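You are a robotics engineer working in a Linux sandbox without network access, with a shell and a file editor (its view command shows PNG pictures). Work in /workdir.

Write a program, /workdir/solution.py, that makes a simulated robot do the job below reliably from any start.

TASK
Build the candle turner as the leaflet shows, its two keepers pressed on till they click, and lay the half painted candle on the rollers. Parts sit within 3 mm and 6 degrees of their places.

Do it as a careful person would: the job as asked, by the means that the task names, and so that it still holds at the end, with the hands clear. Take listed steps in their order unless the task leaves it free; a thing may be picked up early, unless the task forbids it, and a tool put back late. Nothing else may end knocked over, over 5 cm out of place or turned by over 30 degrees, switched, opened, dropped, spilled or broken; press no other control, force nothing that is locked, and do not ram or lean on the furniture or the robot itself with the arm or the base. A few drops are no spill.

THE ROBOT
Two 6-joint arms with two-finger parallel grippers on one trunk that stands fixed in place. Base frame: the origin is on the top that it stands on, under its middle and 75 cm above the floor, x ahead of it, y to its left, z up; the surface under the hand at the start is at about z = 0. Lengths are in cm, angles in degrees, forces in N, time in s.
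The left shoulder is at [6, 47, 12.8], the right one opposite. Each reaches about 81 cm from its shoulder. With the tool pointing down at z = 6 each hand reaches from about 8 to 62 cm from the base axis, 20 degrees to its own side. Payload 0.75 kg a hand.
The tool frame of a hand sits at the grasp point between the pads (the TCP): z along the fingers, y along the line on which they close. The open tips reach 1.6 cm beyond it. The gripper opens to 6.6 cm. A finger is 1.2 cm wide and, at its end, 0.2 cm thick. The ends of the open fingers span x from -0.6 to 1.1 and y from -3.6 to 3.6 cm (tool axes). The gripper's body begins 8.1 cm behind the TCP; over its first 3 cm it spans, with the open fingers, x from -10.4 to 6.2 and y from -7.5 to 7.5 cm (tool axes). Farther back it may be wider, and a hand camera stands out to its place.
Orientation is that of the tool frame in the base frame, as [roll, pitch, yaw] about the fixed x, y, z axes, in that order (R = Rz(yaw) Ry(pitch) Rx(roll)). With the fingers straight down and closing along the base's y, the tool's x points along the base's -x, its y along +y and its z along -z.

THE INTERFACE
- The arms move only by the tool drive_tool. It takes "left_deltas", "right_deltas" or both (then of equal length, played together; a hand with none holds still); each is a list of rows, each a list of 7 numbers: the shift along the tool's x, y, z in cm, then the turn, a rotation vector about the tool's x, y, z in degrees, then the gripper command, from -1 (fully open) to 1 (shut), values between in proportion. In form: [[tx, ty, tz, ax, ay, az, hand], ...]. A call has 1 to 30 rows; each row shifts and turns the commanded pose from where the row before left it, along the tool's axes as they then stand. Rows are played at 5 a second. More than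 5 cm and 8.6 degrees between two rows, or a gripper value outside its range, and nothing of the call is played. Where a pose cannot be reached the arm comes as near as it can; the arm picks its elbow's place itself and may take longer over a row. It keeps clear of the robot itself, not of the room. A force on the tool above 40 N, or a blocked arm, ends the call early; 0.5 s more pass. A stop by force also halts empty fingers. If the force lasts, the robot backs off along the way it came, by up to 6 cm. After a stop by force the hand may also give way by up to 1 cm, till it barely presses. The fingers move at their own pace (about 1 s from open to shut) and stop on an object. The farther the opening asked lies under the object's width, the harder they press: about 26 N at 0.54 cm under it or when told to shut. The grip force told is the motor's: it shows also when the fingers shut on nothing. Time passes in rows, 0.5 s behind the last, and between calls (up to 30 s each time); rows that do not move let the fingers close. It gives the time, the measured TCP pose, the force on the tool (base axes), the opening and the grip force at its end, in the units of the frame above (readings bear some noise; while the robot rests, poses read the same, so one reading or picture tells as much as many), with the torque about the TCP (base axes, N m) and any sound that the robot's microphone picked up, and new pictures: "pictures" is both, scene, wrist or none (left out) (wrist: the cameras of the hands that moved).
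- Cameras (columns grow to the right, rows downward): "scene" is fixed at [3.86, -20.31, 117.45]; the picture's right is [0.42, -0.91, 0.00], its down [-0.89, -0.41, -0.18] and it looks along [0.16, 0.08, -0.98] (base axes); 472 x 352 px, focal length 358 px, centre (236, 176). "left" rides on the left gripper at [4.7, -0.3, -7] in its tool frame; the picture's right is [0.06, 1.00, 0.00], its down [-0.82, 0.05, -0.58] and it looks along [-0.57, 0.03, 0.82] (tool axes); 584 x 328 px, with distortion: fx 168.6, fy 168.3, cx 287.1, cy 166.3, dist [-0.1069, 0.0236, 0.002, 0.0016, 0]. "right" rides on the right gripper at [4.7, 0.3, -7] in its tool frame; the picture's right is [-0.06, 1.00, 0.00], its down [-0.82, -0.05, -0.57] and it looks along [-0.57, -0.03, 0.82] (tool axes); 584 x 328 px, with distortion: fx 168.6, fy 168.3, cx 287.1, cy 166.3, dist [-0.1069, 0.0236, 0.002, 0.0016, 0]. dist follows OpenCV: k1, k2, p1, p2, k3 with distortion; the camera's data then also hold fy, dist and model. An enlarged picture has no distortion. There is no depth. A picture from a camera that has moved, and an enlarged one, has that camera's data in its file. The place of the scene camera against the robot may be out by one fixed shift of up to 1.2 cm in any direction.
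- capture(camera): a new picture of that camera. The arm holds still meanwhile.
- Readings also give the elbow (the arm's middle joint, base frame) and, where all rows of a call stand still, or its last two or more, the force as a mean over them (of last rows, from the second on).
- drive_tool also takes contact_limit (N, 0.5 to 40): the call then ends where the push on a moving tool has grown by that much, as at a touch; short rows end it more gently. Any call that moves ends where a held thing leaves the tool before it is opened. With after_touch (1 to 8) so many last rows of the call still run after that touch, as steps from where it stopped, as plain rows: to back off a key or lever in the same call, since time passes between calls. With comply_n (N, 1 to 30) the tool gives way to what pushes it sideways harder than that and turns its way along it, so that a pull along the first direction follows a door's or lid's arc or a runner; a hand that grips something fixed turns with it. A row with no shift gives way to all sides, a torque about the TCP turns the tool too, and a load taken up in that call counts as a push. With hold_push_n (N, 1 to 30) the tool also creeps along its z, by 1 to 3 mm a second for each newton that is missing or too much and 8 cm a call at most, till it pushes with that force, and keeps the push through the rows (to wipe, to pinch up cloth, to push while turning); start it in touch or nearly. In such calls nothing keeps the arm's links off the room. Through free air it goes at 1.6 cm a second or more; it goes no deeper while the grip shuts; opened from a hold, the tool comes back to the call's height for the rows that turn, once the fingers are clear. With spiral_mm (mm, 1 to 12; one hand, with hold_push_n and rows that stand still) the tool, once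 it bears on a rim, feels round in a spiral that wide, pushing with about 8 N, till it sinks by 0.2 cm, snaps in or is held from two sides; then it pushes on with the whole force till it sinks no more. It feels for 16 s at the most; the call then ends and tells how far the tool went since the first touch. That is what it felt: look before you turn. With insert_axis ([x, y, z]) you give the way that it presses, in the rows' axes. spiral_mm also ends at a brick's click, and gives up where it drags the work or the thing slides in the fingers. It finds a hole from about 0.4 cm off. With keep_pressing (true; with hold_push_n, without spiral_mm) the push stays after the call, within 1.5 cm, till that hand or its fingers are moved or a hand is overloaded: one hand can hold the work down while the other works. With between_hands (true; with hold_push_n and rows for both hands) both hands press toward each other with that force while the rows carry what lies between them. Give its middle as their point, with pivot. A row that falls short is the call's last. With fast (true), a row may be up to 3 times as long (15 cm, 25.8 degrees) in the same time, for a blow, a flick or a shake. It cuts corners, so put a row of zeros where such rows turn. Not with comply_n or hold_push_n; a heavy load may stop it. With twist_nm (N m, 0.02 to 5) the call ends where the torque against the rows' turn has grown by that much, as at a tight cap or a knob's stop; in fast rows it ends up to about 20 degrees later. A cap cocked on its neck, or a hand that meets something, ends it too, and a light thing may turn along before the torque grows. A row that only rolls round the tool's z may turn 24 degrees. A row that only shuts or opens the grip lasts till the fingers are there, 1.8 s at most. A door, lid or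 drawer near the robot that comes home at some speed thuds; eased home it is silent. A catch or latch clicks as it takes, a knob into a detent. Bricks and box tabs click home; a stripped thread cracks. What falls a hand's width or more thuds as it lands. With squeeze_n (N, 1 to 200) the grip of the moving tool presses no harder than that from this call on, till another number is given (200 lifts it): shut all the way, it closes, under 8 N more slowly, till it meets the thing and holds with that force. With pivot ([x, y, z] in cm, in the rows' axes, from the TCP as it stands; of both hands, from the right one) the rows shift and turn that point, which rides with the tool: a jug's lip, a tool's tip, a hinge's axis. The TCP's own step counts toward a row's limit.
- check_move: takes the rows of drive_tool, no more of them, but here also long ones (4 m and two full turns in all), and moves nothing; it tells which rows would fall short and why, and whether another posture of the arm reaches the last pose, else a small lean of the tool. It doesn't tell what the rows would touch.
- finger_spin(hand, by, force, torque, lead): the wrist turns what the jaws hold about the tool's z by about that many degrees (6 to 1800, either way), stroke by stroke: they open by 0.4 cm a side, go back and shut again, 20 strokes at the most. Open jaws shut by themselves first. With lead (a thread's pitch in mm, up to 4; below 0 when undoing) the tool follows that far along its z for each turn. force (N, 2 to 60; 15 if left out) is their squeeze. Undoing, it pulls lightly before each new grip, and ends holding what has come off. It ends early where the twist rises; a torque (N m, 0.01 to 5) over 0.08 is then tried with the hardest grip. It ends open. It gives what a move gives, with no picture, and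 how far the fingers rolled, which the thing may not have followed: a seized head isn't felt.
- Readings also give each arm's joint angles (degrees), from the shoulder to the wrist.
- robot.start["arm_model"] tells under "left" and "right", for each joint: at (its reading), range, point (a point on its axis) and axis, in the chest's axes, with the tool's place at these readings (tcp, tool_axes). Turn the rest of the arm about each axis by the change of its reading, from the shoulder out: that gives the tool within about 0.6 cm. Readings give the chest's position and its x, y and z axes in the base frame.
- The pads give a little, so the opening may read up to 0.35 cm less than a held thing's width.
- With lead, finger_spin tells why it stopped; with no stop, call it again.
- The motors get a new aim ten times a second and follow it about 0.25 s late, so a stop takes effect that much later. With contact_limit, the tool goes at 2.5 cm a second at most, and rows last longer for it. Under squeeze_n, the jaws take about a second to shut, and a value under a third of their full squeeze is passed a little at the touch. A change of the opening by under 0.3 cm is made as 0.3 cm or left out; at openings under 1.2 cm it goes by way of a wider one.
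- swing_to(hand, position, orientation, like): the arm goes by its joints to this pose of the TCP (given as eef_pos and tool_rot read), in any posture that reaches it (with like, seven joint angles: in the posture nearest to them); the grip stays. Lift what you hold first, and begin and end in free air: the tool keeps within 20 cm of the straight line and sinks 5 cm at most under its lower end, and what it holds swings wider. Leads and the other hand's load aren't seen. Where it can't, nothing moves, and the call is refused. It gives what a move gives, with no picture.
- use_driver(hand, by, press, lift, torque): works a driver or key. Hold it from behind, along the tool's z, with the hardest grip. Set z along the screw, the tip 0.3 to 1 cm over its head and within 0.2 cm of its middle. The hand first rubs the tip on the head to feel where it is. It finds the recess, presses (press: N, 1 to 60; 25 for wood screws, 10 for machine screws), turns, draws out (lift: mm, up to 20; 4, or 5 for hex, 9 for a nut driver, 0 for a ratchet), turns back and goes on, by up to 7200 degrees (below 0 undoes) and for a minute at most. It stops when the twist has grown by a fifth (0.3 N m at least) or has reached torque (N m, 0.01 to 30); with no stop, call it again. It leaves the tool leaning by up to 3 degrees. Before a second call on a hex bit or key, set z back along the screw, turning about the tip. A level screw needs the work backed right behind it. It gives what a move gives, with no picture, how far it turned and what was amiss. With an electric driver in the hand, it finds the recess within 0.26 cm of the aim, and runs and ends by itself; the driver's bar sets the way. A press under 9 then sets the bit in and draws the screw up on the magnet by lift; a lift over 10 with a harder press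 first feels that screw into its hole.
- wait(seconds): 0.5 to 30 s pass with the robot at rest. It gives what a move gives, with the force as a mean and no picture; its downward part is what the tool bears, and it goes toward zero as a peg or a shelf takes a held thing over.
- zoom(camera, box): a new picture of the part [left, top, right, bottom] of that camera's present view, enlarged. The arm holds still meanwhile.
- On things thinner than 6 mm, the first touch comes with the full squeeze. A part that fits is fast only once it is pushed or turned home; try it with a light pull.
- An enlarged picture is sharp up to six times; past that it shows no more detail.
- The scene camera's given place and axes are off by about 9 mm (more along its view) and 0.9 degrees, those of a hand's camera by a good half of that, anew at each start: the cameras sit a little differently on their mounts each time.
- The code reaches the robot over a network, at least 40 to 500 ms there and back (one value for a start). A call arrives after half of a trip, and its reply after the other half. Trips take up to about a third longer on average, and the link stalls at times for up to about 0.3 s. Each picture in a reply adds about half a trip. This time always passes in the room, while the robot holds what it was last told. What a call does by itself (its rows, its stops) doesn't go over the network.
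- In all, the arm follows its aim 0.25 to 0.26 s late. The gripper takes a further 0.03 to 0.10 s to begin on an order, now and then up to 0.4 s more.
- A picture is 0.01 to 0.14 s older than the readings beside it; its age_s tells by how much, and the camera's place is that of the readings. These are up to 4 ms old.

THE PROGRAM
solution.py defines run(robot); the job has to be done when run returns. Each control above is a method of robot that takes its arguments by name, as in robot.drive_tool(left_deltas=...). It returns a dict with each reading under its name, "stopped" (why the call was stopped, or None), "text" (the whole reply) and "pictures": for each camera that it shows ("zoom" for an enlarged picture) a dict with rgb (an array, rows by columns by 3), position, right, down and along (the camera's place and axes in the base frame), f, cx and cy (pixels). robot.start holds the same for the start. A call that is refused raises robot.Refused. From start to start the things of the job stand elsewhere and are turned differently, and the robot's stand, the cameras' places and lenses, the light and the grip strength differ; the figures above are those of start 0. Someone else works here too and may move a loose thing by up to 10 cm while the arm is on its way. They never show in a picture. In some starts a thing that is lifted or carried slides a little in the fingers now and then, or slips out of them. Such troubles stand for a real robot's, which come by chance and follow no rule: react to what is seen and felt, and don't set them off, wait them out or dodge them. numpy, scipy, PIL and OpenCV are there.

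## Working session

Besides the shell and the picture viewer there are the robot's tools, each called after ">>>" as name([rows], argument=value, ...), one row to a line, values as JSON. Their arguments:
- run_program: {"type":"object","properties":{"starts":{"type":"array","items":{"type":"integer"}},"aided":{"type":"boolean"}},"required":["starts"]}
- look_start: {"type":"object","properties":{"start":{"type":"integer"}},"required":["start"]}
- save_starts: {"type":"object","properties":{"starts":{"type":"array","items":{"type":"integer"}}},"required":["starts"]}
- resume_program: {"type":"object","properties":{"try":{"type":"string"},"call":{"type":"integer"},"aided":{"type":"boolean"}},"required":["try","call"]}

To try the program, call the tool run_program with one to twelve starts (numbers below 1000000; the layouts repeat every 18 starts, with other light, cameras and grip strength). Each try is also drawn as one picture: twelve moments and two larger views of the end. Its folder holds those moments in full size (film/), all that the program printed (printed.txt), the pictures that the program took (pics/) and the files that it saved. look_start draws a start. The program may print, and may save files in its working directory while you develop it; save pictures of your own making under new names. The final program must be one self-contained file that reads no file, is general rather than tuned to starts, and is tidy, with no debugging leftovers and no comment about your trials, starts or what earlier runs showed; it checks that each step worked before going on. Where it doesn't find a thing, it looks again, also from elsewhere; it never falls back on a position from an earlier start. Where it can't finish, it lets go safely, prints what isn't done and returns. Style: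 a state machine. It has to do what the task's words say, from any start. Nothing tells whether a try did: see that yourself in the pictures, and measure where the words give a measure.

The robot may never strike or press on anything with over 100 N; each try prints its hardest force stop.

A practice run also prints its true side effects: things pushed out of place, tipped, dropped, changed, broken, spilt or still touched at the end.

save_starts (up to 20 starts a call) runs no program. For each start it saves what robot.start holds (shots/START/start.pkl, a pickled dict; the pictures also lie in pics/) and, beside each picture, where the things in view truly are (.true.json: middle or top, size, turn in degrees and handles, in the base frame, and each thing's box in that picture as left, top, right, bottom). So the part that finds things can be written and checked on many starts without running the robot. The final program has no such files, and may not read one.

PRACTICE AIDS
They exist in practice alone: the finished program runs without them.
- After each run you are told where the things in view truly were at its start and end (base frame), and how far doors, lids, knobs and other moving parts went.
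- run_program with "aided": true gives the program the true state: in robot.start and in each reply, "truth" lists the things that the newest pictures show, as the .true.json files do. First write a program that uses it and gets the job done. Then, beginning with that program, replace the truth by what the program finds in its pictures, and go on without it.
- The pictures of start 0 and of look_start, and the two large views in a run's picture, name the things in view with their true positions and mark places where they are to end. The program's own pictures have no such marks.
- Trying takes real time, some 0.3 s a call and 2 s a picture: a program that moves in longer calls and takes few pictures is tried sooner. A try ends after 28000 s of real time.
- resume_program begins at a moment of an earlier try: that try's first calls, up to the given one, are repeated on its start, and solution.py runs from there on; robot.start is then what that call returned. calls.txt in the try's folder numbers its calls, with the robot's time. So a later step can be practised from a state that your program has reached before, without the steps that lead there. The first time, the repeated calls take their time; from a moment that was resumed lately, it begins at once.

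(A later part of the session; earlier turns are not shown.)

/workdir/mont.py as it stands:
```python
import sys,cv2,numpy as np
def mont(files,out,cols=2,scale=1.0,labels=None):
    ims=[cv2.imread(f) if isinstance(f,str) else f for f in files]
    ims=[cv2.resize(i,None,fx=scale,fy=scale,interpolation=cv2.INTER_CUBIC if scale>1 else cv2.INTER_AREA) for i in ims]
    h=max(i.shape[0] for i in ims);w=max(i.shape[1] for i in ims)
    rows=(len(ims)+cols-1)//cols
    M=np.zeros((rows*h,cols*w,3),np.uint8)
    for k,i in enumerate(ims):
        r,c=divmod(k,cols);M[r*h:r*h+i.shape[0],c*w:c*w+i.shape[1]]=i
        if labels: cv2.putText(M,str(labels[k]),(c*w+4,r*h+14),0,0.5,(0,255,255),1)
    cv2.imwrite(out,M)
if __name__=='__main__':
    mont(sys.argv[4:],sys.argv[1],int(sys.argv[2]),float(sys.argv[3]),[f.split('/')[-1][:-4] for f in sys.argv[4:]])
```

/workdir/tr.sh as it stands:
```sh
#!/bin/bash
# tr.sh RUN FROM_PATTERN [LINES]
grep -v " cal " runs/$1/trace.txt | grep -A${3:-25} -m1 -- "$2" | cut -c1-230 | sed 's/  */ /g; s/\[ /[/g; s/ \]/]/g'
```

>>> run_program(starts=[100,101,102,103,104,105,106,107,108,109,110,111], aided=true)

```text
start 100: the program ran to its end; ended at 450 s after 262 calls; force stops 0; side effects: none; picture: runs/025_start100/film.png
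truly, at the start (base frame, cm): end post middle [43.0, 6.0, 4.4], turned -90.0 degrees; end post middle [43.0, -29.0, 4.4], turned -90.0 degrees; plain roller middle [34.1, 12.5, 3.0], turned 180.0 degrees; drive roller middle [28.0, 12.1, 3.0], turned 2.0 degrees; hand rest middle [17.5, 4.2, 2.1], turned -20.0 degrees; half painted candle middle [33.9, -36.1, 2.8], turned 0.0 degrees; lacquer pot middle [23.9, -19.7, 2.7], turned -84.0 degrees; axle keeper middle [40.5, 22.7, 1.7], turned -96.0 degrees; axle keeper middle [40.7, -40.8, 1.7], turned -17.0 degrees; turner base middle [38.0, -11.5, 2.6], turned -90.0 degrees; turner kit board middle [38.5, -11.5, 1.5], turned -90.0 degrees; turner leaflet middle [67.0, -11.5, 13.3], turned -90.0 degrees
truly, at the end (base frame, cm): end post middle [39.5, -3.0, 5.0], turned 90.0 degrees; end post middle [39.5, -20.0, 5.0], turned -90.0 degrees; plain roller middle [40.6, -11.4, 6.6], turned 180.0 degrees; drive roller middle [38.4, -12.5, 6.6], turned 180.0 degrees; hand rest middle [34.0, -9.0, 4.2], turned -90.0 degrees; half painted candle middle [39.5, -11.9, 8.3], turned 0.0 degrees; lacquer pot middle [34.0, -20.3, 3.3], turned -129.0 degrees; axle keeper middle [39.5, -3.0, 8.5], turned -90.0 degrees; axle keeper middle [39.5, -20.0, 8.5], turned -90.0 degrees; tea towel middle [42.2, 50.0, 0.3], its own corners [[53.6, 66.7, 0.1], [53.1, 66.5, 0.3], [53.2, 65.8, 0.4], [53.2, 65.4, 0.6]], 26% lying open
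retries ['right post:bring']

start 101: the program ran to its end; ended at 419 s after 288 calls; force stops 0; side effects: none; picture: runs/025_start101/film.png
truly, at the start (base frame, cm): end post middle [43.0, 6.0, 4.4], turned -90.0 degrees; end post middle [43.0, -29.0, 4.4], turned -90.0 degrees; plain roller middle [34.0, 12.5, 3.0], turned -180.0 degrees; drive roller middle [28.0, 12.1, 3.0], turned 2.0 degrees; hand rest middle [21.7, -8.9, 2.4], turned -100.0 degrees; half painted candle middle [34.0, -36.1, 2.8], turned 0.0 degrees; lacquer pot middle [33.5, -26.2, 2.7], turned 90.0 degrees; axle keeper middle [39.3, 13.0, 1.7], turned 18.0 degrees; axle keeper middle [48.8, -40.2, 1.7], turned 28.0 degrees; turner base middle [38.0, -11.5, 2.6], turned -90.0 degrees; turner kit board middle [38.5, -11.5, 1.5], turned -90.0 degrees; turner leaflet middle [67.0, -11.5, 13.3], turned -90.0 degrees
truly, at the end (base frame, cm): end post middle [39.6, -2.9, 5.0], turned 90.0 degrees; end post middle [39.5, -19.9, 5.0], turned -90.0 degrees; plain roller middle [40.6, -11.5, 6.6], turned 180.0 degrees; drive roller middle [38.4, -12.4, 6.6], turned 0.0 degrees; hand rest middle [34.0, -9.0, 4.2], turned -90.0 degrees; half painted candle middle [39.5, -11.7, 8.2], turned 0.0 degrees; lacquer pot middle [34.0, -20.2, 3.3], turned 68.0 degrees; axle keeper middle [39.6, -2.9, 8.5], turned -90.0 degrees; axle keeper middle [39.5, -19.9, 8.5], turned 90.0 degrees; tea towel middle [42.1, 50.0, 0.3], its own corners [[53.6, 66.7, 0.1], [53.1, 66.5, 0.3], [53.2, 65.9, 0.4], [53.2, 65.4, 0.6]], 26% lying open
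retries ['right post:bring', 'right keeper:bring']

start 102: the program ran to its end; ended at 506 s after 340 calls; force stops 0; side effects: none; picture: runs/025_start102/film.png
truly, at the start (base frame, cm): end post middle [43.0, 6.0, 4.4], turned -90.0 degrees; end post middle [43.0, -29.0, 4.4], turned -90.0 degrees; plain roller middle [34.0, 12.5, 3.0], turned -180.0 degrees; drive roller middle [28.0, 12.1, 3.0], turned 2.0 degrees; hand rest middle [17.2, -10.6, 1.5], turned -84.0 degrees; half painted candle middle [34.0, -36.1, 2.8], turned 0.0 degrees; lacquer pot middle [17.5, -36.7, 1.5], turned -95.0 degrees; axle keeper middle [49.4, 16.2, 1.7], turned -136.0 degrees; axle keeper middle [50.3, -39.9, 1.7], turned 159.0 degrees; turner base middle [38.0, -11.5, 2.6], turned -90.0 degrees; turner kit board middle [38.5, -11.5, 1.5], turned -90.0 degrees; turner leaflet middle [67.0, -11.5, 13.3], turned -90.0 degrees
truly, at the end (base frame, cm): end post middle [39.5, -3.1, 5.0], turned 90.0 degrees; end post middle [39.4, -20.1, 5.0], turned -90.0 degrees; plain roller middle [40.6, -11.7, 6.6], turned 180.0 degrees; drive roller middle [38.3, -12.5, 6.6], turned 0.0 degrees; hand rest middle [33.9, -9.1, 4.2], turned -90.0 degrees; half painted candle middle [39.5, -11.8, 8.2], turned 0.0 degrees; lacquer pot middle [33.9, -20.4, 3.3], turned -116.0 degrees; axle keeper middle [39.5, -3.1, 8.5], turned -90.0 degrees; axle keeper middle [39.4, -20.1, 8.5], turned 90.0 degrees; tea towel middle [42.1, 50.0, 0.3], its own corners [[53.6, 66.7, 0.1], [53.1, 66.5, 0.3], [53.2, 65.9, 0.4], [53.2, 65.4, 0.6]], 26% lying open
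retries ['left keeper:bring', 'hand rest:bring']

start 103: the program ran to its end; ended at 463 s after 256 calls; force stops 0; side effects: none; picture: runs/025_start103/film.png
truly, at the start (base frame, cm): end post middle [43.0, 1.0, 4.4], turned -90.0 degrees; end post middle [43.0, -34.0, 4.4], turned -90.0 degrees; plain roller middle [34.0, 7.5, 3.0], turned -180.0 degrees; drive roller middle [28.0, 7.1, 3.0], turned 2.0 degrees; hand rest middle [15.7, -0.6, 1.5], turned 50.0 degrees; half painted candle middle [34.0, -41.1, 2.8], turned 0.0 degrees; lacquer pot middle [30.0, -40.6, 2.7], turned 178.0 degrees; axle keeper middle [44.1, 18.0, 1.7], turned -176.0 degrees; axle keeper middle [47.5, -42.7, 1.7], turned -103.0 degrees; turner base middle [38.0, -16.5, 2.6], turned -90.0 degrees; turner kit board middle [38.5, -16.5, 1.5], turned -90.0 degrees; turner leaflet middle [67.0, -16.5, 13.3], turned -90.0 degrees
truly, at the end (base frame, cm): end post middle [39.5, -8.0, 5.0], turned -90.0 degrees; end post middle [39.5, -25.0, 5.0], turned -90.0 degrees; plain roller middle [40.6, -16.5, 6.6], turned 180.0 degrees; drive roller middle [38.4, -17.3, 6.6], turned 0.0 degrees; hand rest middle [34.0, -13.9, 4.2], turned 90.0 degrees; half painted candle middle [39.5, -16.8, 8.2], turned 0.0 degrees; lacquer pot middle [34.0, -25.2, 3.3], turned 178.0 degrees; axle keeper middle [39.5, -8.0, 8.5], turned 91.0 degrees; axle keeper middle [39.5, -25.0, 8.5], turned -90.0 degrees; tea towel middle [42.2, 45.0, 0.3], its own corners [[53.6, 61.7, 0.1], [53.1, 61.5, 0.3], [53.2, 60.9, 0.4], [53.2, 60.4, 0.6]], 26% lying open; turner base middle [38.0, -16.5, 2.6], turned -90.0 degrees
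retries ['left post:bring']

start 104: the program ran to its end; ended at 434 s after 336 calls; force stops 0; side effects: none; picture: runs/025_start104/film.png
truly, at the start (base frame, cm): end post middle [38.0, 6.0, 4.4], turned -90.0 degrees; end post middle [38.0, -29.0, 4.4], turned -90.0 degrees; plain roller middle [29.0, 12.5, 3.0], turned -180.0 degrees; drive roller middle [23.0, 12.1, 3.0], turned 2.0 degrees; hand rest middle [18.3, -17.2, 2.4], turned -8.0 degrees; half painted candle middle [29.0, -36.1, 2.8], turned 0.0 degrees; lacquer pot middle [19.4, -28.2, 2.7], turned -72.0 degrees; axle keeper middle [40.3, 17.2, 1.7], turned -26.0 degrees; axle keeper middle [34.0, -44.6, 1.7], turned 177.0 degrees; tea towel middle [37.1, 50.0, 0.3], its own corners [[48.6, 66.7, 0.1], [48.1, 66.5, 0.3], [48.2, 65.9, 0.4], [48.2, 65.4, 0.6]], 26% lying open; turner base middle [33.0, -11.5, 2.6], turned -90.0 degrees; turner kit board middle [33.5, -11.5, 1.5], turned -90.0 degrees; lantern kit board middle [52.5, -11.5, 66.2], turned -90.0 degrees
truly, at the end (base frame, cm): end post middle [34.5, -3.0, 5.0], turned -90.0 degrees; end post middle [34.5, -20.0, 5.0], turned -90.0 degrees; plain roller middle [35.6, -11.6, 6.6], turned 180.0 degrees; drive roller middle [33.4, -12.2, 6.6], turned 0.0 degrees; hand rest middle [29.0, -8.9, 4.2], turned 90.0 degrees; half painted candle middle [34.5, -11.7, 8.2], turned 0.0 degrees; lacquer pot middle [29.1, -20.4, 3.3], turned -116.0 degrees; axle keeper middle [34.5, -3.0, 8.5], turned 90.0 degrees; axle keeper middle [34.5, -20.0, 8.5], turned 90.0 degrees; tea towel middle [37.1, 50.0, 0.3], its own corners [[48.6, 66.7, 0.1], [48.1, 66.5, 0.3], [48.2, 65.9, 0.4], [48.2, 65.4, 0.6]], 26%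 lying open
retries []

start 105: the program ran to its end; ended at 451 s after 274 calls; force stops 0; side effects: none; picture: runs/025_start105/film.png
truly, at the start (base frame, cm): end post middle [43.0, 6.0, 4.4], turned -90.0 degrees; end post middle [43.0, -29.0, 4.4], turned -90.0 degrees; plain roller middle [34.0, 12.5, 3.0], turned -180.0 degrees; drive roller middle [28.0, 12.1, 3.0], turned 180.0 degrees; hand rest middle [19.9, -11.9, 2.2], turned -132.0 degrees; half painted candle middle [34.0, -36.1, 2.8], turned 0.0 degrees; lacquer pot middle [10.7, -19.5, 1.8], turned 88.0 degrees; axle keeper middle [42.4, 18.4, 1.7], turned 41.0 degrees; axle keeper middle [51.0, -35.0, 1.7], turned 130.0 degrees; turner base middle [38.0, -11.5, 2.6], turned -90.0 degrees; turner kit board middle [38.5, -11.5, 1.5], turned -90.0 degrees; turner leaflet middle [67.0, -11.5, 13.3], turned -90.0 degrees
truly, at the end (base frame, cm): end post middle [39.5, -3.0, 5.0], turned 90.0 degrees; end post middle [39.5, -20.0, 5.0], turned -90.0 degrees; plain roller middle [40.6, -11.7, 6.6], turned 180.0 degrees; drive roller middle [38.4, -12.2, 6.6], turned 180.0 degrees; hand rest middle [34.0, -9.0, 4.2], turned -90.0 degrees; half painted candle middle [39.5, -11.9, 8.3], turned 0.0 degrees; lacquer pot middle [34.0, -20.3, 3.3], turned 28.0 degrees; axle keeper middle [39.5, -3.0, 8.5], turned -90.0 degrees; axle keeper middle [39.5, -20.0, 8.5], turned 89.0 degrees; tea towel middle [42.1, 50.0, 0.3], its own corners [[53.6, 66.7, 0.1], [53.1, 66.5, 0.3], [53.2, 65.9, 0.4], [53.2, 65.4, 0.6]], 26% lying open
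retries ['left post:bring']

start 106: the program ran to its end; ended at 511 s after 273 calls; force stops 0; side effects: none; picture: runs/025_start106/film.png
truly, at the start (base frame, cm): end post middle [43.0, 6.0, 4.4], turned -90.0 degrees; end post middle [43.0, -29.0, 4.4], turned -90.0 degrees; plain roller middle [34.1, 12.5, 3.0], turned 180.0 degrees; drive roller middle [28.0, 12.1, 3.0], turned 2.0 degrees; hand rest middle [21.8, -10.1, 2.4], turned 177.0 degrees; half painted candle middle [33.9, -36.1, 2.8], turned 0.0 degrees; lacquer pot middle [24.1, -41.2, 2.7], turned 141.0 degrees; axle keeper middle [40.2, 17.8, 1.7], turned 150.0 degrees; axle keeper middle [41.6, -45.5, 1.7], turned 1.0 degrees; tea towel middle [42.2, 50.0, 0.3], its own corners [[53.6, 66.7, 0.1], [53.1, 66.5, 0.3], [53.2, 65.8, 0.4], [53.2, 65.4, 0.6]], 26% lying open; turner base middle [38.0, -11.5, 2.6], turned -90.0 degrees; turner kit board middle [38.5, -11.5, 1.5], turned -90.0 degrees
truly, at the end (base frame, cm): end post middle [39.5, -3.0, 5.0], turned 90.0 degrees; end post middle [39.5, -20.0, 5.0], turned -90.0 degrees; plain roller middle [40.6, -11.6, 6.6], turned -180.0 degrees; drive roller middle [38.4, -12.4, 6.6], turned 0.0 degrees; hand rest middle [34.0, -9.1, 4.2], turned -90.0 degrees; half painted candle middle [39.5, -11.8, 8.2], turned 0.0 degrees; lacquer pot middle [34.0, -20.3, 3.3], turned 139.0 degrees; axle keeper middle [39.5, -3.0, 8.5], turned 90.0 degrees; axle keeper middle [39.5, -20.0, 8.5], turned -90.0 degrees; tea towel middle [42.2, 50.0, 0.3], its own corners [[53.6, 66.7, 0.1], [53.1, 66.5, 0.3], [53.2, 65.8, 0.4], [53.2, 65.4, 0.6]], 26% lying open
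retries ['candle:find']

start 107: the program ran to its end; ended at 457 s after 296 calls; force stops 0; side effects: none; picture: runs/025_start107/film.png
truly, at the start (base frame, cm): end post middle [38.0, 1.0, 4.4], turned -90.0 degrees; end post middle [38.0, -34.0, 4.4], turned -90.0 degrees; plain roller middle [29.0, 7.5, 3.0], turned -180.0 degrees; drive roller middle [23.0, 7.1, 3.0], turned 2.0 degrees; hand rest middle [13.2, -9.5, 2.0], turned -59.0 degrees; half painted candle middle [29.0, -41.1, 2.8], turned 0.0 degrees; lacquer pot middle [17.6, -32.1, 2.7], turned 88.0 degrees; axle keeper middle [36.4, 15.2, 1.7], turned 169.0 degrees; axle keeper middle [47.4, -42.6, 1.7], turned 135.0 degrees; turner base middle [33.0, -16.5, 2.6], turned -90.0 degrees; turner kit board middle [33.5, -16.5, 1.5], turned -90.0 degrees; turner leaflet middle [62.0, -16.5, 13.3], turned -90.0 degrees; lantern kit board middle [52.5, -16.5, 66.2], turned -90.0 degrees
truly, at the end (base frame, cm): end post middle [34.4, -8.0, 5.0], turned 90.0 degrees; end post middle [34.5, -25.0, 5.0], turned -90.0 degrees; plain roller middle [35.6, -16.4, 6.6], turned -180.0 degrees; drive roller middle [33.4, -17.5, 6.6], turned -180.0 degrees; hand rest middle [28.9, -14.1, 4.2], turned 90.0 degrees; half painted candle middle [34.5, -16.8, 8.3], turned 0.0 degrees; lacquer pot middle [29.1, -25.4, 3.3], turned 54.0 degrees; axle keeper middle [34.4, -8.0, 8.5], turned -90.0 degrees; axle keeper middle [34.5, -25.0, 8.5], turned 90.0 degrees; tea towel middle [37.2, 45.0, 0.3], its own corners [[48.6, 61.7, 0.1], [48.1, 61.5, 0.3], [48.2, 60.9, 0.4], [48.2, 60.4, 0.6]], 26% lying open; turner base middle [33.0, -16.5, 2.6], turned -90.0 degrees; turner kit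 board middle [33.5, -16.5, 1.5], turned -90.0 degrees
retries ['hand rest:bring']

start 108: the program ran to its end; ended at 336 s after 245 calls; force stops 0; side effects: none; picture: runs/025_start108/film.png
truly, at the start (base frame, cm): end post middle [38.0, 1.0, 4.4], turned -90.0 degrees; end post middle [38.0, -34.0, 4.4], turned -90.0 degrees; plain roller middle [29.0, 7.5, 3.0], turned -180.0 degrees; drive roller middle [23.0, 7.1, 3.0], turned 2.0 degrees; hand rest middle [12.1, -28.9, 1.5], turned -79.0 degrees; half painted candle middle [29.0, -41.1, 2.8], turned 0.0 degrees; lacquer pot middle [11.4, -6.9, 1.8], turned -60.0 degrees; axle keeper middle [32.5, 8.0, 1.7], turned -8.0 degrees; axle keeper middle [46.0, -47.0, 1.7], turned -15.0 degrees; tea towel middle [37.2, 45.0, 0.3], its own corners [[48.6, 61.7, 0.1], [48.1, 61.5, 0.3], [48.2, 60.9, 0.4], [48.2, 60.4, 0.6]], 26% lying open; turner base middle [33.0, -16.5, 2.6], turned -90.0 degrees; turner kit board middle [33.5, -16.5, 1.5], turned -90.0 degrees
truly, at the end (base frame, cm): end post middle [34.4, -8.0, 5.0], turned -90.0 degrees; end post middle [34.5, -25.0, 5.0], turned -90.0 degrees; plain roller middle [35.6, -16.6, 6.6], turned -180.0 degrees; drive roller middle [33.3, -17.4, 6.6], turned 0.0 degrees; hand rest middle [28.9, -14.1, 4.2], turned -90.0 degrees; half painted candle middle [34.5, -16.8, 8.2], turned 0.0 degrees; lacquer pot middle [28.9, -25.3, 3.3], turned -61.0 degrees; axle keeper middle [34.4, -8.0, 8.5], turned -90.0 degrees; axle keeper middle [34.5, -25.0, 8.5], turned -90.0 degrees; tea towel middle [37.2, 45.0, 0.3], its own corners [[48.6, 61.7, 0.1], [48.1, 61.5, 0.3], [48.2, 60.9, 0.4], [48.2, 60.4, 0.6]], 26% lying open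; turner base middle [32.9, -16.5, 2.6], turned -90.0 degrees; turner kit board middle [33.5, -16.5, 1.5], turned -90.0 degrees
retries ['right post:bring', 'hand rest:bring']

start 109: the program ran to its end; ended at 448 s after 297 calls; force stops 0; side effects: none; picture: runs/025_start109/film.png
truly, at the start (base frame, cm): end post middle [43.0, 6.0, 4.4], turned -90.0 degrees; end post middle [43.0, -29.0, 4.4], turned -90.0 degrees; plain roller middle [34.0, 12.5, 3.0], turned -180.0 degrees; drive roller middle [28.0, 12.1, 3.0], turned 2.0 degrees; hand rest middle [23.7, -17.4, 2.4], turned 14.0 degrees; half painted candle middle [34.0, -36.1, 2.8], turned 0.0 degrees; lacquer pot middle [17.6, -26.5, 1.5], turned -89.0 degrees; axle keeper middle [45.5, 16.5, 1.7], turned 151.0 degrees; axle keeper middle [48.8, -40.7, 1.7], turned 102.0 degrees; turner base middle [38.0, -11.5, 2.6], turned -90.0 degrees; turner kit board middle [38.5, -11.5, 1.5], turned -90.0 degrees; turner leaflet middle [67.0, -11.5, 13.3], turned -90.0 degrees; lantern kit board middle [57.5, -11.5, 66.2], turned -90.0 degrees
truly, at the end (base frame, cm): end post middle [39.5, -3.0, 5.0], turned 90.0 degrees; end post middle [39.4, -20.0, 5.0], turned -90.0 degrees; plain roller middle [40.5, -11.5, 6.6], turned 180.0 degrees; drive roller middle [38.3, -12.6, 6.6], turned 0.0 degrees; hand rest middle [33.9, -8.9, 4.2], turned 90.0 degrees; half painted candle middle [39.4, -11.8, 8.2], turned 0.0 degrees; lacquer pot middle [34.0, -20.3, 3.3], turned 27.0 degrees; axle keeper middle [39.5, -3.0, 8.5], turned 90.0 degrees; axle keeper middle [39.4, -20.0, 8.5], turned 90.0 degrees; tea towel middle [42.1, 50.0, 0.3], its own corners [[53.6, 66.7, 0.1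], [53.1, 66.5, 0.3], [53.2, 65.9, 0.4], [53.2, 65.4, 0.6]], 26% lying open
retries ['right post:bring', 'candle:find']

start 110: the program ran to its end; ended at 497 s after 295 calls; force stops 0; side effects: none; picture: runs/025_start110/film.png
truly, at the start (base frame, cm): end post middle [43.0, 6.0, 4.4], turned -90.0 degrees; end post middle [43.0, -29.0, 4.4], turned -90.0 degrees; plain roller middle [34.1, 12.5, 3.0], turned 180.0 degrees; drive roller middle [28.0, 12.1, 3.0], turned 2.0 degrees; hand rest middle [11.3, -2.5, 1.5], turned 123.0 degrees; half painted candle middle [33.9, -36.1, 2.8], turned 0.0 degrees; lacquer pot middle [26.0, -2.9, 2.7], turned -64.0 degrees; axle keeper middle [45.9, 19.6, 1.7], turned 121.0 degrees; axle keeper middle [41.4, -41.4, 1.7], turned 93.0 degrees; turner base middle [38.0, -11.5, 2.6], turned -90.0 degrees; turner kit board middle [38.5, -11.5, 1.5], turned -90.0 degrees; turner leaflet middle [67.0, -11.5, 13.3], turned -90.0 degrees
truly, at the end (base frame, cm): end post middle [39.6, -2.9, 5.0], turned 90.0 degrees; end post middle [39.5, -20.0, 5.0], turned -90.0 degrees; plain roller middle [40.6, -11.5, 6.6], turned 180.0 degrees; drive roller middle [38.4, -12.5, 6.6], turned 0.0 degrees; hand rest middle [34.1, -8.9, 4.2], turned -90.0 degrees; half painted candle middle [39.5, -11.8, 8.2], turned 0.0 degrees; lacquer pot middle [34.0, -20.3, 3.3], turned -115.0 degrees; axle keeper middle [39.6, -2.9, 8.5], turned -90.0 degrees; axle keeper middle [39.5, -20.0, 8.5], turned 90.0 degrees; tea towel middle [42.2, 50.0, 0.3], its own corners [[53.6, 66.7, 0.1], [53.1, 66.5, 0.3], [53.2, 65.8, 0.4], [53.2, 65.4, 0.6]], 26% lying open
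retries ['left keeper:bring', 'hand rest:bring']

start 111: the program ran to its end; ended at 523 s after 259 calls; force stops 0; side effects: none; picture: runs/025_start111/film.png
truly, at the start (base frame, cm): end post middle [43.0, 6.0, 4.4], turned -90.0 degrees; end post middle [43.0, -29.0, 4.4], turned -90.0 degrees; plain roller middle [34.1, 12.5, 3.0], turned 180.0 degrees; drive roller middle [27.9, 12.1, 3.0], turned 0.0 degrees; hand rest middle [19.6, -12.2, 2.2], turned 49.0 degrees; half painted candle middle [33.9, -36.1, 2.8], turned 0.0 degrees; lacquer pot middle [15.8, -29.0, 1.8], turned 124.0 degrees; axle keeper middle [39.5, 14.9, 1.7], turned 95.0 degrees; axle keeper middle [48.3, -40.9, 1.7], turned 49.0 degrees; turner base middle [38.0, -11.5, 2.6], turned -90.0 degrees; turner kit board middle [38.5, -11.5, 1.5], turned -90.0 degrees; turner leaflet middle [67.0, -11.5, 13.3], turned -90.0 degrees
truly, at the end (base frame, cm): end post middle [39.4, -3.0, 5.0], turned 90.0 degrees; end post middle [39.4, -20.0, 5.0], turned -90.0 degrees; plain roller middle [40.5, -11.6, 6.6], turned 180.0 degrees; drive roller middle [38.3, -12.6, 6.6], turned 0.0 degrees; hand rest middle [33.9, -8.9, 4.2], turned 90.0 degrees; half painted candle middle [39.4, -11.9, 8.2], turned 0.0 degrees; lacquer pot middle [34.0, -20.4, 3.3], turned 79.0 degrees; axle keeper middle [39.4, -3.0, 8.5], turned -90.0 degrees; axle keeper middle [39.4, -20.0, 8.5], turned 90.0 degrees; tea towel middle [42.2, 50.0, 0.3], its own corners [[53.6, 66.7, 0.1], [53.1, 66.5, 0.3], [53.2, 65.8, 0.4], [53.2, 65.4, 0.6]], 26% lying open
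retries []
```

```bash
cd /workdir; for s in 106 109; do ./tr.sh 025_start$s "== prepare candle" 30 | cut -c1-170; echo; done; grep -l "== recover" runs/0*/trace.txt
```

```text
241 454 == prepare candle 
241 454 plan right [-4.06 -24.65 2.75] r[-0. 0. -0.] tilt 0 w2.2 open 4.0 seat
241 454 == approach candle 
242 458 move r [-3.9 -23.3 11.] [0.14 0.23 0.06] [0.2 -0.2 -0.] w6.60 [6. 3. -1.]
243 458 refine 0.92 [0.02 0.14 -0.] [-0.4 -0. 0.2] [-4.05 -24.5 2.74] r[-1. -0. 0.] ERR [0.05 0.1 -0.06] z[-0. -0.1] tilt 90
244 461 move r [-4. -23.3 6.5] [0.02 0.12 0.1] [0.2 -0.2 -0.2] w4.00 [1. 1. 5.]
245 461 refine 0.87 [-0.01 -0.03 0.] [-0. -0. -0.1] [-4.05 -24.53 2.75] r[-1. -0. 0.] ERR [0.05 0.07 -0.05] z[-0. -0.1] tilt 90
246 464 move r [-4. -23.4 3.9] [0.02 0.05 0.05] [0.1 -0.2 -0.1] w4.00 [1. 1. 3.]
246 464 == grasp candle 
247 466 grip w2.05 33.0
248 467 move r [-4. -23.5 6.4] [0.07 -0.04 0.09] [-0. -0.2 -0.] w2.05 [1. 0. -6.]
248 467 == bring candle 
249 472 ! stopped in row 15 (right hand): the held thing left the tool; the commanded pose is now the measured one
249 472 move r [1.6 -0.3 14.2] [0.12 -1.13 0.28] [-0.2 -0. 0.3] w0.00 [-1. -1. -0.]
249 472 == recover candle 
250 474 grip w6.60 0.1
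251 476 move r [1.5 -0.2 19.] [-0.08 0.08 -0.23] [-0.1 0.2 -0.1] w6.60 [-8. -9. -5.]
252 477 == find candle 
253 477 search half painted candle 1.68 [1.97 -5.89 9.81] r[-14. -1. 5.] ERR [-0.03 0.01 -0.19] z[0.3 -1.4] tilt 75
253 477 == choose candle 
253 477 == prepare candle 
253 477 plan right [1.97 -5.89 9.81] r[-14. -1. 5.] tilt 8 w2.2 open 4.0 seat
253 477 == approach candle 
254 480 move r [1.8 -4.9 17.7] [-0.09 -0.22 -0.02] [-0. 0.2 -0.2] w6.60 [11. 11. 2.]
255 480 refine 0.88 [0. 0.04 0.01] [-0.2 -0. 0.1] [1.97 -5.84 9.81] r[-14. -1. 5.] ERR [-0.03 0.06 -0.19] z[0.3 -1.4] tilt 75
256 483 move r [2. -4.6 13.4] [0.13 0.05 0.2] [0.3 -0.2 -0.] w4.00 [2. 2. 4.]
257 483 refine 0.83 [0. -0.04 0.01] [-0. -0. 0.] [1.98 -5.88 9.83] r[-14. -1. 5.] ERR [-0.02 0.02 -0.17] z[0.3 -1.4] tilt 75
258 485 move r [1.9 -4.7 10.8] [0.03 0.03 0.03] [0.2 -0.1 -0.1] w4.00 [1. 1. 3.]
258 485 == grasp candle 
259 487 grip w2.05 32.7
260 489 move r [1.9 -4.7 12.8] [-0.04 -0.03 -0.3] [-0.3 0.3 0.1] w2.05 [2. 1. -6.]

265 403 == prepare candle 
265 403 plan right [-4.09 -24.59 2.75] r[-0. 0. -0.] tilt 0 w2.2 open 4.0 seat
265 403 == approach candle 
266 407 move r [-4.1 -23.5 10.9] [-0.02 0.03 0.02] [0.2 0.1 0.] w6.60 [8. 4. 1.]
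267 407 refine 0.93 [0.04 0.07 0.] [-0.5 0. 0.2] [-4.04 -24.52 2.75] r[-1. -0. 0.] ERR [-0.04 0.08 -0.05] z[-0. -0.1] tilt 90
268 409 move r [-4. -23.4 6.4] [0.02 0.02 0.02] [0.3 0.1 0.] w4.00 [1. -1. 5.]
269 409 refine 0.87 [-0.01 0. 0.] [-0.2 -0. -0.] [-4.05 -24.52 2.75] r[-1. -0. 0.] ERR [-0.05 0.08 -0.05] z[-0. -0.1] tilt 90
270 411 move r [-4. -23.5 3.9] [0.04 -0.04 0.01] [0. 0. -0.1] w4.00 [-0. 0. 3.]
270 411 == grasp candle 
271 412 grip w2.04 28.0
272 414 move r [-4. -23.4 6.3] [-0.02 0.09 -0.09] [0.1 0.4 0.3] w2.04 [0. 0. -8.]
272 414 == bring candle 
273 416 ! stopped in row 5 (right hand): the held thing left the tool; the commanded pose is now the measured one
273 416 move r [-4.2 -23.3 13.2] [-5.7 -24.07 -0.55] [-0.3 0.5 0.8] w0.00 [2. 1. 2.]
273 416 == recover candle 
274 417 grip w6.56 0.1
275 419 move r [-4.2 -23.2 18.] [0.01 0.07 -0.19] [-0.1 0.4 0.] w6.56 [1. -0. -6.]
276 420 == find candle 
277 420 search half painted candle 2.00 [-4.02 -24.03 2.75] r[-0. -0. 0.] ERR [-0.02 -0.03 -0.05] z[0.3 -0.4] tilt 90
277 420 == choose candle 
277 420 == prepare candle 
277 420 plan right [-4.02 -24.03 2.75] r[-0. -0. 0.] tilt 0 w2.2 open 4.0 seat
277 420 == approach candle 
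278 422 move r [-4. -22.9 11.] [0.01 0.06 0.07] [-0.1 -0.1 -0.2] w6.56 [2. 0. 5.]
279 422 refine 0.90 [0.02 0.03 -0.] [-0.5 -0. 0.1] [-4. -24. 2.74] r[-1. -0. 0.] ERR [-0. -0. -0.06] z[0.3 -0.4] tilt 90
280 424 move r [-4.2 -23. 6.4] [-0.15 -0.05 0.05] [0. -0.2 -0.] w3.96 [1. 0. 5.]
281 424 refine 0.88 [-0. -0. 0.] [-0.2 -0. -0.1] [-4. -24. 2.75] r[-1. -0. 0.] ERR [-0. -0. -0.05] z[0.3 -0.4] tilt 90
282 426 move r [-3.9 -22.9 3.9] [0.06 0.05 -0.01] [-0. 0.1 0.1] w3.96 [1. 0. 4.]
282 426 == grasp candle 
283 427 grip w2.04 28.2
284 428 move r [-4. -22.8 6.3] [-0.06 0.02 -0.06] [0.1 0.3 0.4] w2.04 [-0. 0. -8.]

runs/016_start1/trace.txt
runs/019_start43/trace.txt
runs/021_start42/trace.txt
runs/021_start62/trace.txt
runs/021_start63/trace.txt
runs/023_start72/trace.txt
runs/024_start72/trace.txt
runs/024_start74/trace.txt
runs/024_start75/trace.txt
runs/024_start79/trace.txt
runs/024_start82/trace.txt
runs/024_start85/trace.txt
runs/024_start88/trace.txt
runs/024_start89/trace.txt
runs/025_start106/trace.txt
runs/025_start109/trace.txt
```

```bash
cd /workdir; ./tr.sh 024_start82 "DROP left keeper" 70 | grep -v "move " | cut -c1-170; ls runs/024_start82/ | grep -E "ov(19|20|21|22)"
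```

```text
188 287 DROP left keeper 0.5 [-5.37 19.71 4.94] r[0. -0. -33.]
189 289 grip w2.62 0.1
190 291 grip w0.00 19.5
190 291 == recover left keeper 
191 293 grip w6.57 0.2
192 295 == find left keeper 
193 295 search axle keeper 1.36 [-2.3 23.39 1.7] r[88. -19. -20.] ERR [0.06 -0.03 -0.] z[-0. 0.] tilt 180
193 295 == choose left keeper 
193 295 == prepare left keeper 
193 295 plan right [-2.3 23.39 1.7] r[88. -19. -20.] tilt 38 w5.8 open 6.6 [11. -34. 0.9] r[0. 0. 180.]
193 295 == approach left keeper 
196 307 refine 0.67 [-0.03 -0. -0.01] [-0.1 -0. -0.5] [-2.33 23.39 1.69] r[88. -20. -20.] ERR [0.03 -0.03 -0.01] z[-0. -0.] tilt 180
198 309 refine 0.63 [-0. 0.01 -0.01] [0. -0.1 -0.1] [-2.33 23.4 1.68] r[88. -20. -20.] ERR [0.03 -0.02 -0.02] z[-0. -0.] tilt 180
199 311 == grasp left keeper 
200 312 grip w5.75 26.2
201 314 == set_down left keeper 
205 325 load 0.64 [0.04 0. 0.28] [-0.1 1.6 0.3] vs target [-0.12 0.1 2.44] [2. 0.3 -0.] ERR [-0.01 -0.04 -0.05] z[-0.1 -0.1] tilt 89
208 330 grip w6.59 0.1
210 333 == prepare left keeper 
210 333 plan right [11.08 -34.07 0.9] r[0. -0. 180.] tilt 8 w1.6 open 3.4 seat
210 333 == approach left keeper 
212 338 refine 0.94 [0.01 0.02 -0.] [-0. 0. 0.1] [11.08 -34.04 0.9] r[0. 0. 180.] ERR [-0.02 0.06 -0.] z[-0. 0.] tilt 90
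214 340 refine 0.81 [-0. -0.02 -0.] [-0. 0. 0.1] [11.08 -34.06 0.9] r[0. 0. 180.] ERR [-0.02 0.04 -0.] z[-0. 0.] tilt 90
215 342 == grasp left keeper 
216 343 grip w1.51 26.5
217 345 == bring left keeper 
220 354 load 0.76 [-0.03 0.01 0.02] [0. 1.7 0.] vs target [-0.11 2.48 2.58] [-0.1 -1.8 -0.1] ERR [-0.04 -0.03 -0.02] z[-0.1 0.1] tilt 90
220 354 base 0.97 [-0.03 -0.03 -0.] [0. 0. -0.2]
220 354 pins 0.54 86 [-0.02 -0. 0.] [0. -0.1 -0.]
222 357 load 0.72 [0. -0.01 0.] [0. 0. -0.] vs target [0.08 -0.13 1.78] [0.3 -0.4 -0.2] ERR [-0.05 0.02 -0.] z[-0. -0.1] tilt 90
224 361 == insert left keeper 
226 364 pushed 5 [0.01 0.23 0.52] [0.8 0. 0.] load [-0.02 0.16 0.72] [0.7 0.2 -0.1] [2. 4. 15.]
227 364 load 0.74 [-0.01 -0.01 0.02] [0. 0.9 -0.1] vs target [-0. 0.15 0.69] [0.8 -0.9 -0.] ERR [-0.04 -0. -0.09] z[-0.2 -0.] tilt 90
227 364 miss 0.14 0.69 1.3 fit 0.76 ERR [-0.04 0.01 -0.11] z[-0.2 -0.] tilt 90
228 365 == bring left keeper tries 1
231 368 load 0.79 [-0. -0. -0.] [0. 0.3 -0.1] vs target [-0.47 2.21 2.84] [0.4 -0.5 -0.1] ERR [0. -0.03 -0.06] z[-0.1 -0.] tilt 90
231 368 base 0.97 [-0.03 -0.03 -0.] [-0. 0. -0.2]
231 368 pins 0.60 82 [0.04 0.05 -0.] [-0.4 0.1 -0.2]
233 370 load 0.73 [0. -0. 0.] [0. -0. -0.] vs target [0.04 -0.06 1.72] [0.3 -0.2 0.] ERR [-0.03 0.05 -0.07] z[0. -0.2] tilt 89
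235 373 == insert left keeper tries 1
237 376 pushed 5 [0.02 0.04 0.51] [0.6 -0.3 -0.] load [-0.01 -0.05 0.71] [0.2 -0. -0.2] [1. 3. 13.]
238 376 load 0.81 [-0. -0. 0.01] [0.3 0.6 -0.2] vs target [-0.01 -0.05 0.7] [0.7 -0.8 -0.] ERR [-0.06 0.06 -0.11] z[-0.2 -0.1] tilt 90
238 376 miss 0.02 0.70 0.8 fit 0.79 ERR [-0.08 0.06 -0.1] z[-0.1 -0.1] tilt 90
ov196_refine.jpg
ov198_refine.jpg
ov205_load.jpg
ov212_refine.jpg
ov214_refine.jpg
ov220_load.jpg
ov220_pins.jpg
ov222_load.jpg
ov227_load.jpg
```

```bash
cd /workdir && ls runs/024_start82/pics | sed -n 1,3p; python3 mont.py tmp/m.png 2 1.1 runs/024_start82/pics/193_zoom.png runs/024_start82/pics/196_zoom.png runs/024_start82/pics/212_zoom.png runs/024_start82/pics/214_zoom.png 2>&1 || ls runs/024_start82/pics | tail -30
```

```text
000_left.json
000_left.png
000_right.json
[ WARN:0@0.007] global loadsave.cpp:275 findDecoder imread_('runs/024_start82/pics/193_zoom.png'): can't open/read file: check file path/integrity
[ WARN:0@0.007] global loadsave.cpp:275 findDecoder imread_('runs/024_start82/pics/196_zoom.png'): can't open/read file: check file path/integrity
[ WARN:0@0.007] global loadsave.cpp:275 findDecoder imread_('runs/024_start82/pics/212_zoom.png'): can't open/read file: check file path/integrity
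[ WARN:0@0.007] global loadsave.cpp:275 findDecoder imread_('runs/024_start82/pics/214_zoom.png'): can't open/read file: check file path/integrity
Traceback (most recent call last):
  File "/workdir/mont.py", line 13, in <module>
    mont(sys.argv[4:],sys.argv[1],int(sys.argv[2]),float(sys.argv[3]),[f.split('/')[-1][:-4] for f in sys.argv[4:]])
    ~~~~^^^^^^^^^^^^^^^^^^^^^^^^^^^^^^^^^^^^^^^^^^^^^^^^^^^^^^^^^^^^^^^^^^^^^^^^^^^^^^^^^^^^^^^^^^^^^^^^^^^^^^^^^^^^
  File "/workdir/mont.py", line 4, in mont
    ims=[cv2.resize(i,None,fx=scale,fy=scale,interpolation=cv2.INTER_CUBIC if scale>1 else cv2.INTER_AREA) for i in ims]
         ~~~~~~~~~~^^^^^^^^^^^^^^^^^^^^^^^^^^^^^^^^^^^^^^^^^^^^^^^^^^^^^^^^^^^^^^^^^^^^^^^^^^^^^^^^^^^^^^^
cv2.error: OpenCV(4.12.0) /io/opencv/modules/imgproc/src/resize.cpp:4208: error: (-215:Assertion failed) !ssize.empty() in function 'resize'

393_zoom.json
393_zoom.png
395_zoom.json
395_zoom.png
400_zoom.json
400_zoom.png
403_zoom.json
403_zoom.png
410_zoom.json
410_zoom.png
414_zoom.json
414_zoom.png
416_zoom.json
416_zoom.png
424_zoom.json
424_zoom.png
428_zoom.json
428_zoom.png
430_zoom.json
430_zoom.png
439_zoom.json
439_zoom.png
443_zoom.json
443_zoom.png
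445_zoom.json
445_zoom.png
456_zoom.json
456_zoom.png
460_zoom.json
460_zoom.png
```

View /workdir/tmp/m.png

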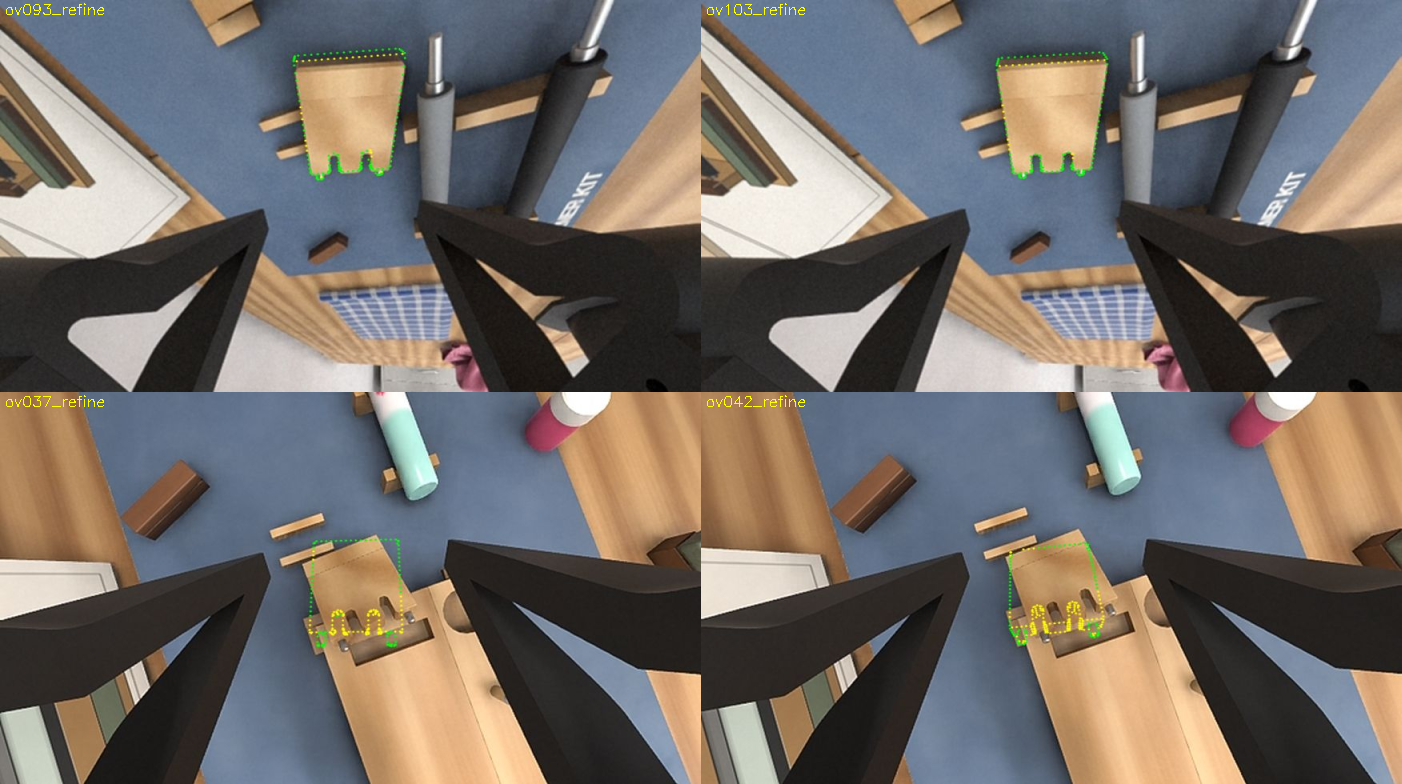

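```bash
cd /workdir && python3 mont.py tmp/m.png 2 0.8 runs/024_start82/ov196_refine.jpg runs/024_start82/ov198_refine.jpg runs/024_start82/ov205_load.jpg runs/024_start82/ov212_refine.jpg; ls runs/024_start82/pics | wc -l; ls runs/024_start82/pics | head -20 | tr '\n' ' '; cat replay.py
```

```text
220
000_left.json 000_left.png 000_right.json 000_right.png 000_scene.json 000_scene.png 006_zoom.json 006_zoom.png 007_zoom.json 007_zoom.png 008_zoom.json 008_zoom.png 009_zoom.json 009_zoom.png 010_zoom.json 010_zoom.png 011_zoom.json 011_zoom.png 012_zoom.json 012_zoom.png """python3 replay.py RUN_DIR [upto]: replays a run's replies to the present code, in tmp/replay."""
import sys,os,glob,pickle,shutil,numpy as np
from PIL import Image
class End(BaseException): pass
class Fake:
    class Refused(Exception): pass
    def __init__(s,d,upto=10**9):
        s.d=os.path.abspath(d);s.log=pickle.load(open(d+'/log.pkl','rb'))[0];s.i=0;s.upto=upto;s.files=dict(zip([i for i,l in enumerate(s.log) if l[0]=='zoom'],sorted(glob.glob(s.d+'/pics/*_zoom.png'),key=lambda f:int(os.path.basename(f).split('_')[0]))));s.start=s.fill(0)
    def fill(s,i):
        r=dict(s.log[i][2]);r['pictures']={k:dict(p,rgb=np.array(Image.open(s.files[i] if i else '%s/pics/000_%s.png'%(s.d,k)).convert('RGB'))) for k,p in r['pictures'].items()};return r
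    def __getattr__(s,name):
        def call(**k):
            s.i+=1
            if s.i>=min(len(s.log),s.upto) or s.log[s.i][0]!=name: raise End('call %d: %s'%(s.i,name))
            if isinstance(s.log[s.i][2],str): raise s.Refused(s.log[s.i][2])
            return s.fill(s.i)
        return call
def code(own=None):
    g={};exec(compile(open(own).read() if own else ''.join(open(f).read() for f in sorted(glob.glob('/workdir/src/*.py'))+['/workdir/dev.py']),'sol','exec'),g);return g
if __name__=='__main__':
    r=Fake(sys.argv[1],int(sys.argv[2]) if len(sys.argv)>2 else 10**9);g=code()
    shutil.rmtree('/workdir/tmp/replay',ignore_errors=True);os.makedirs('/workdir/tmp/replay');os.chdir('/workdir/tmp/replay')
    try: g['run'](r)
    except End as e: print('ended',e)
```

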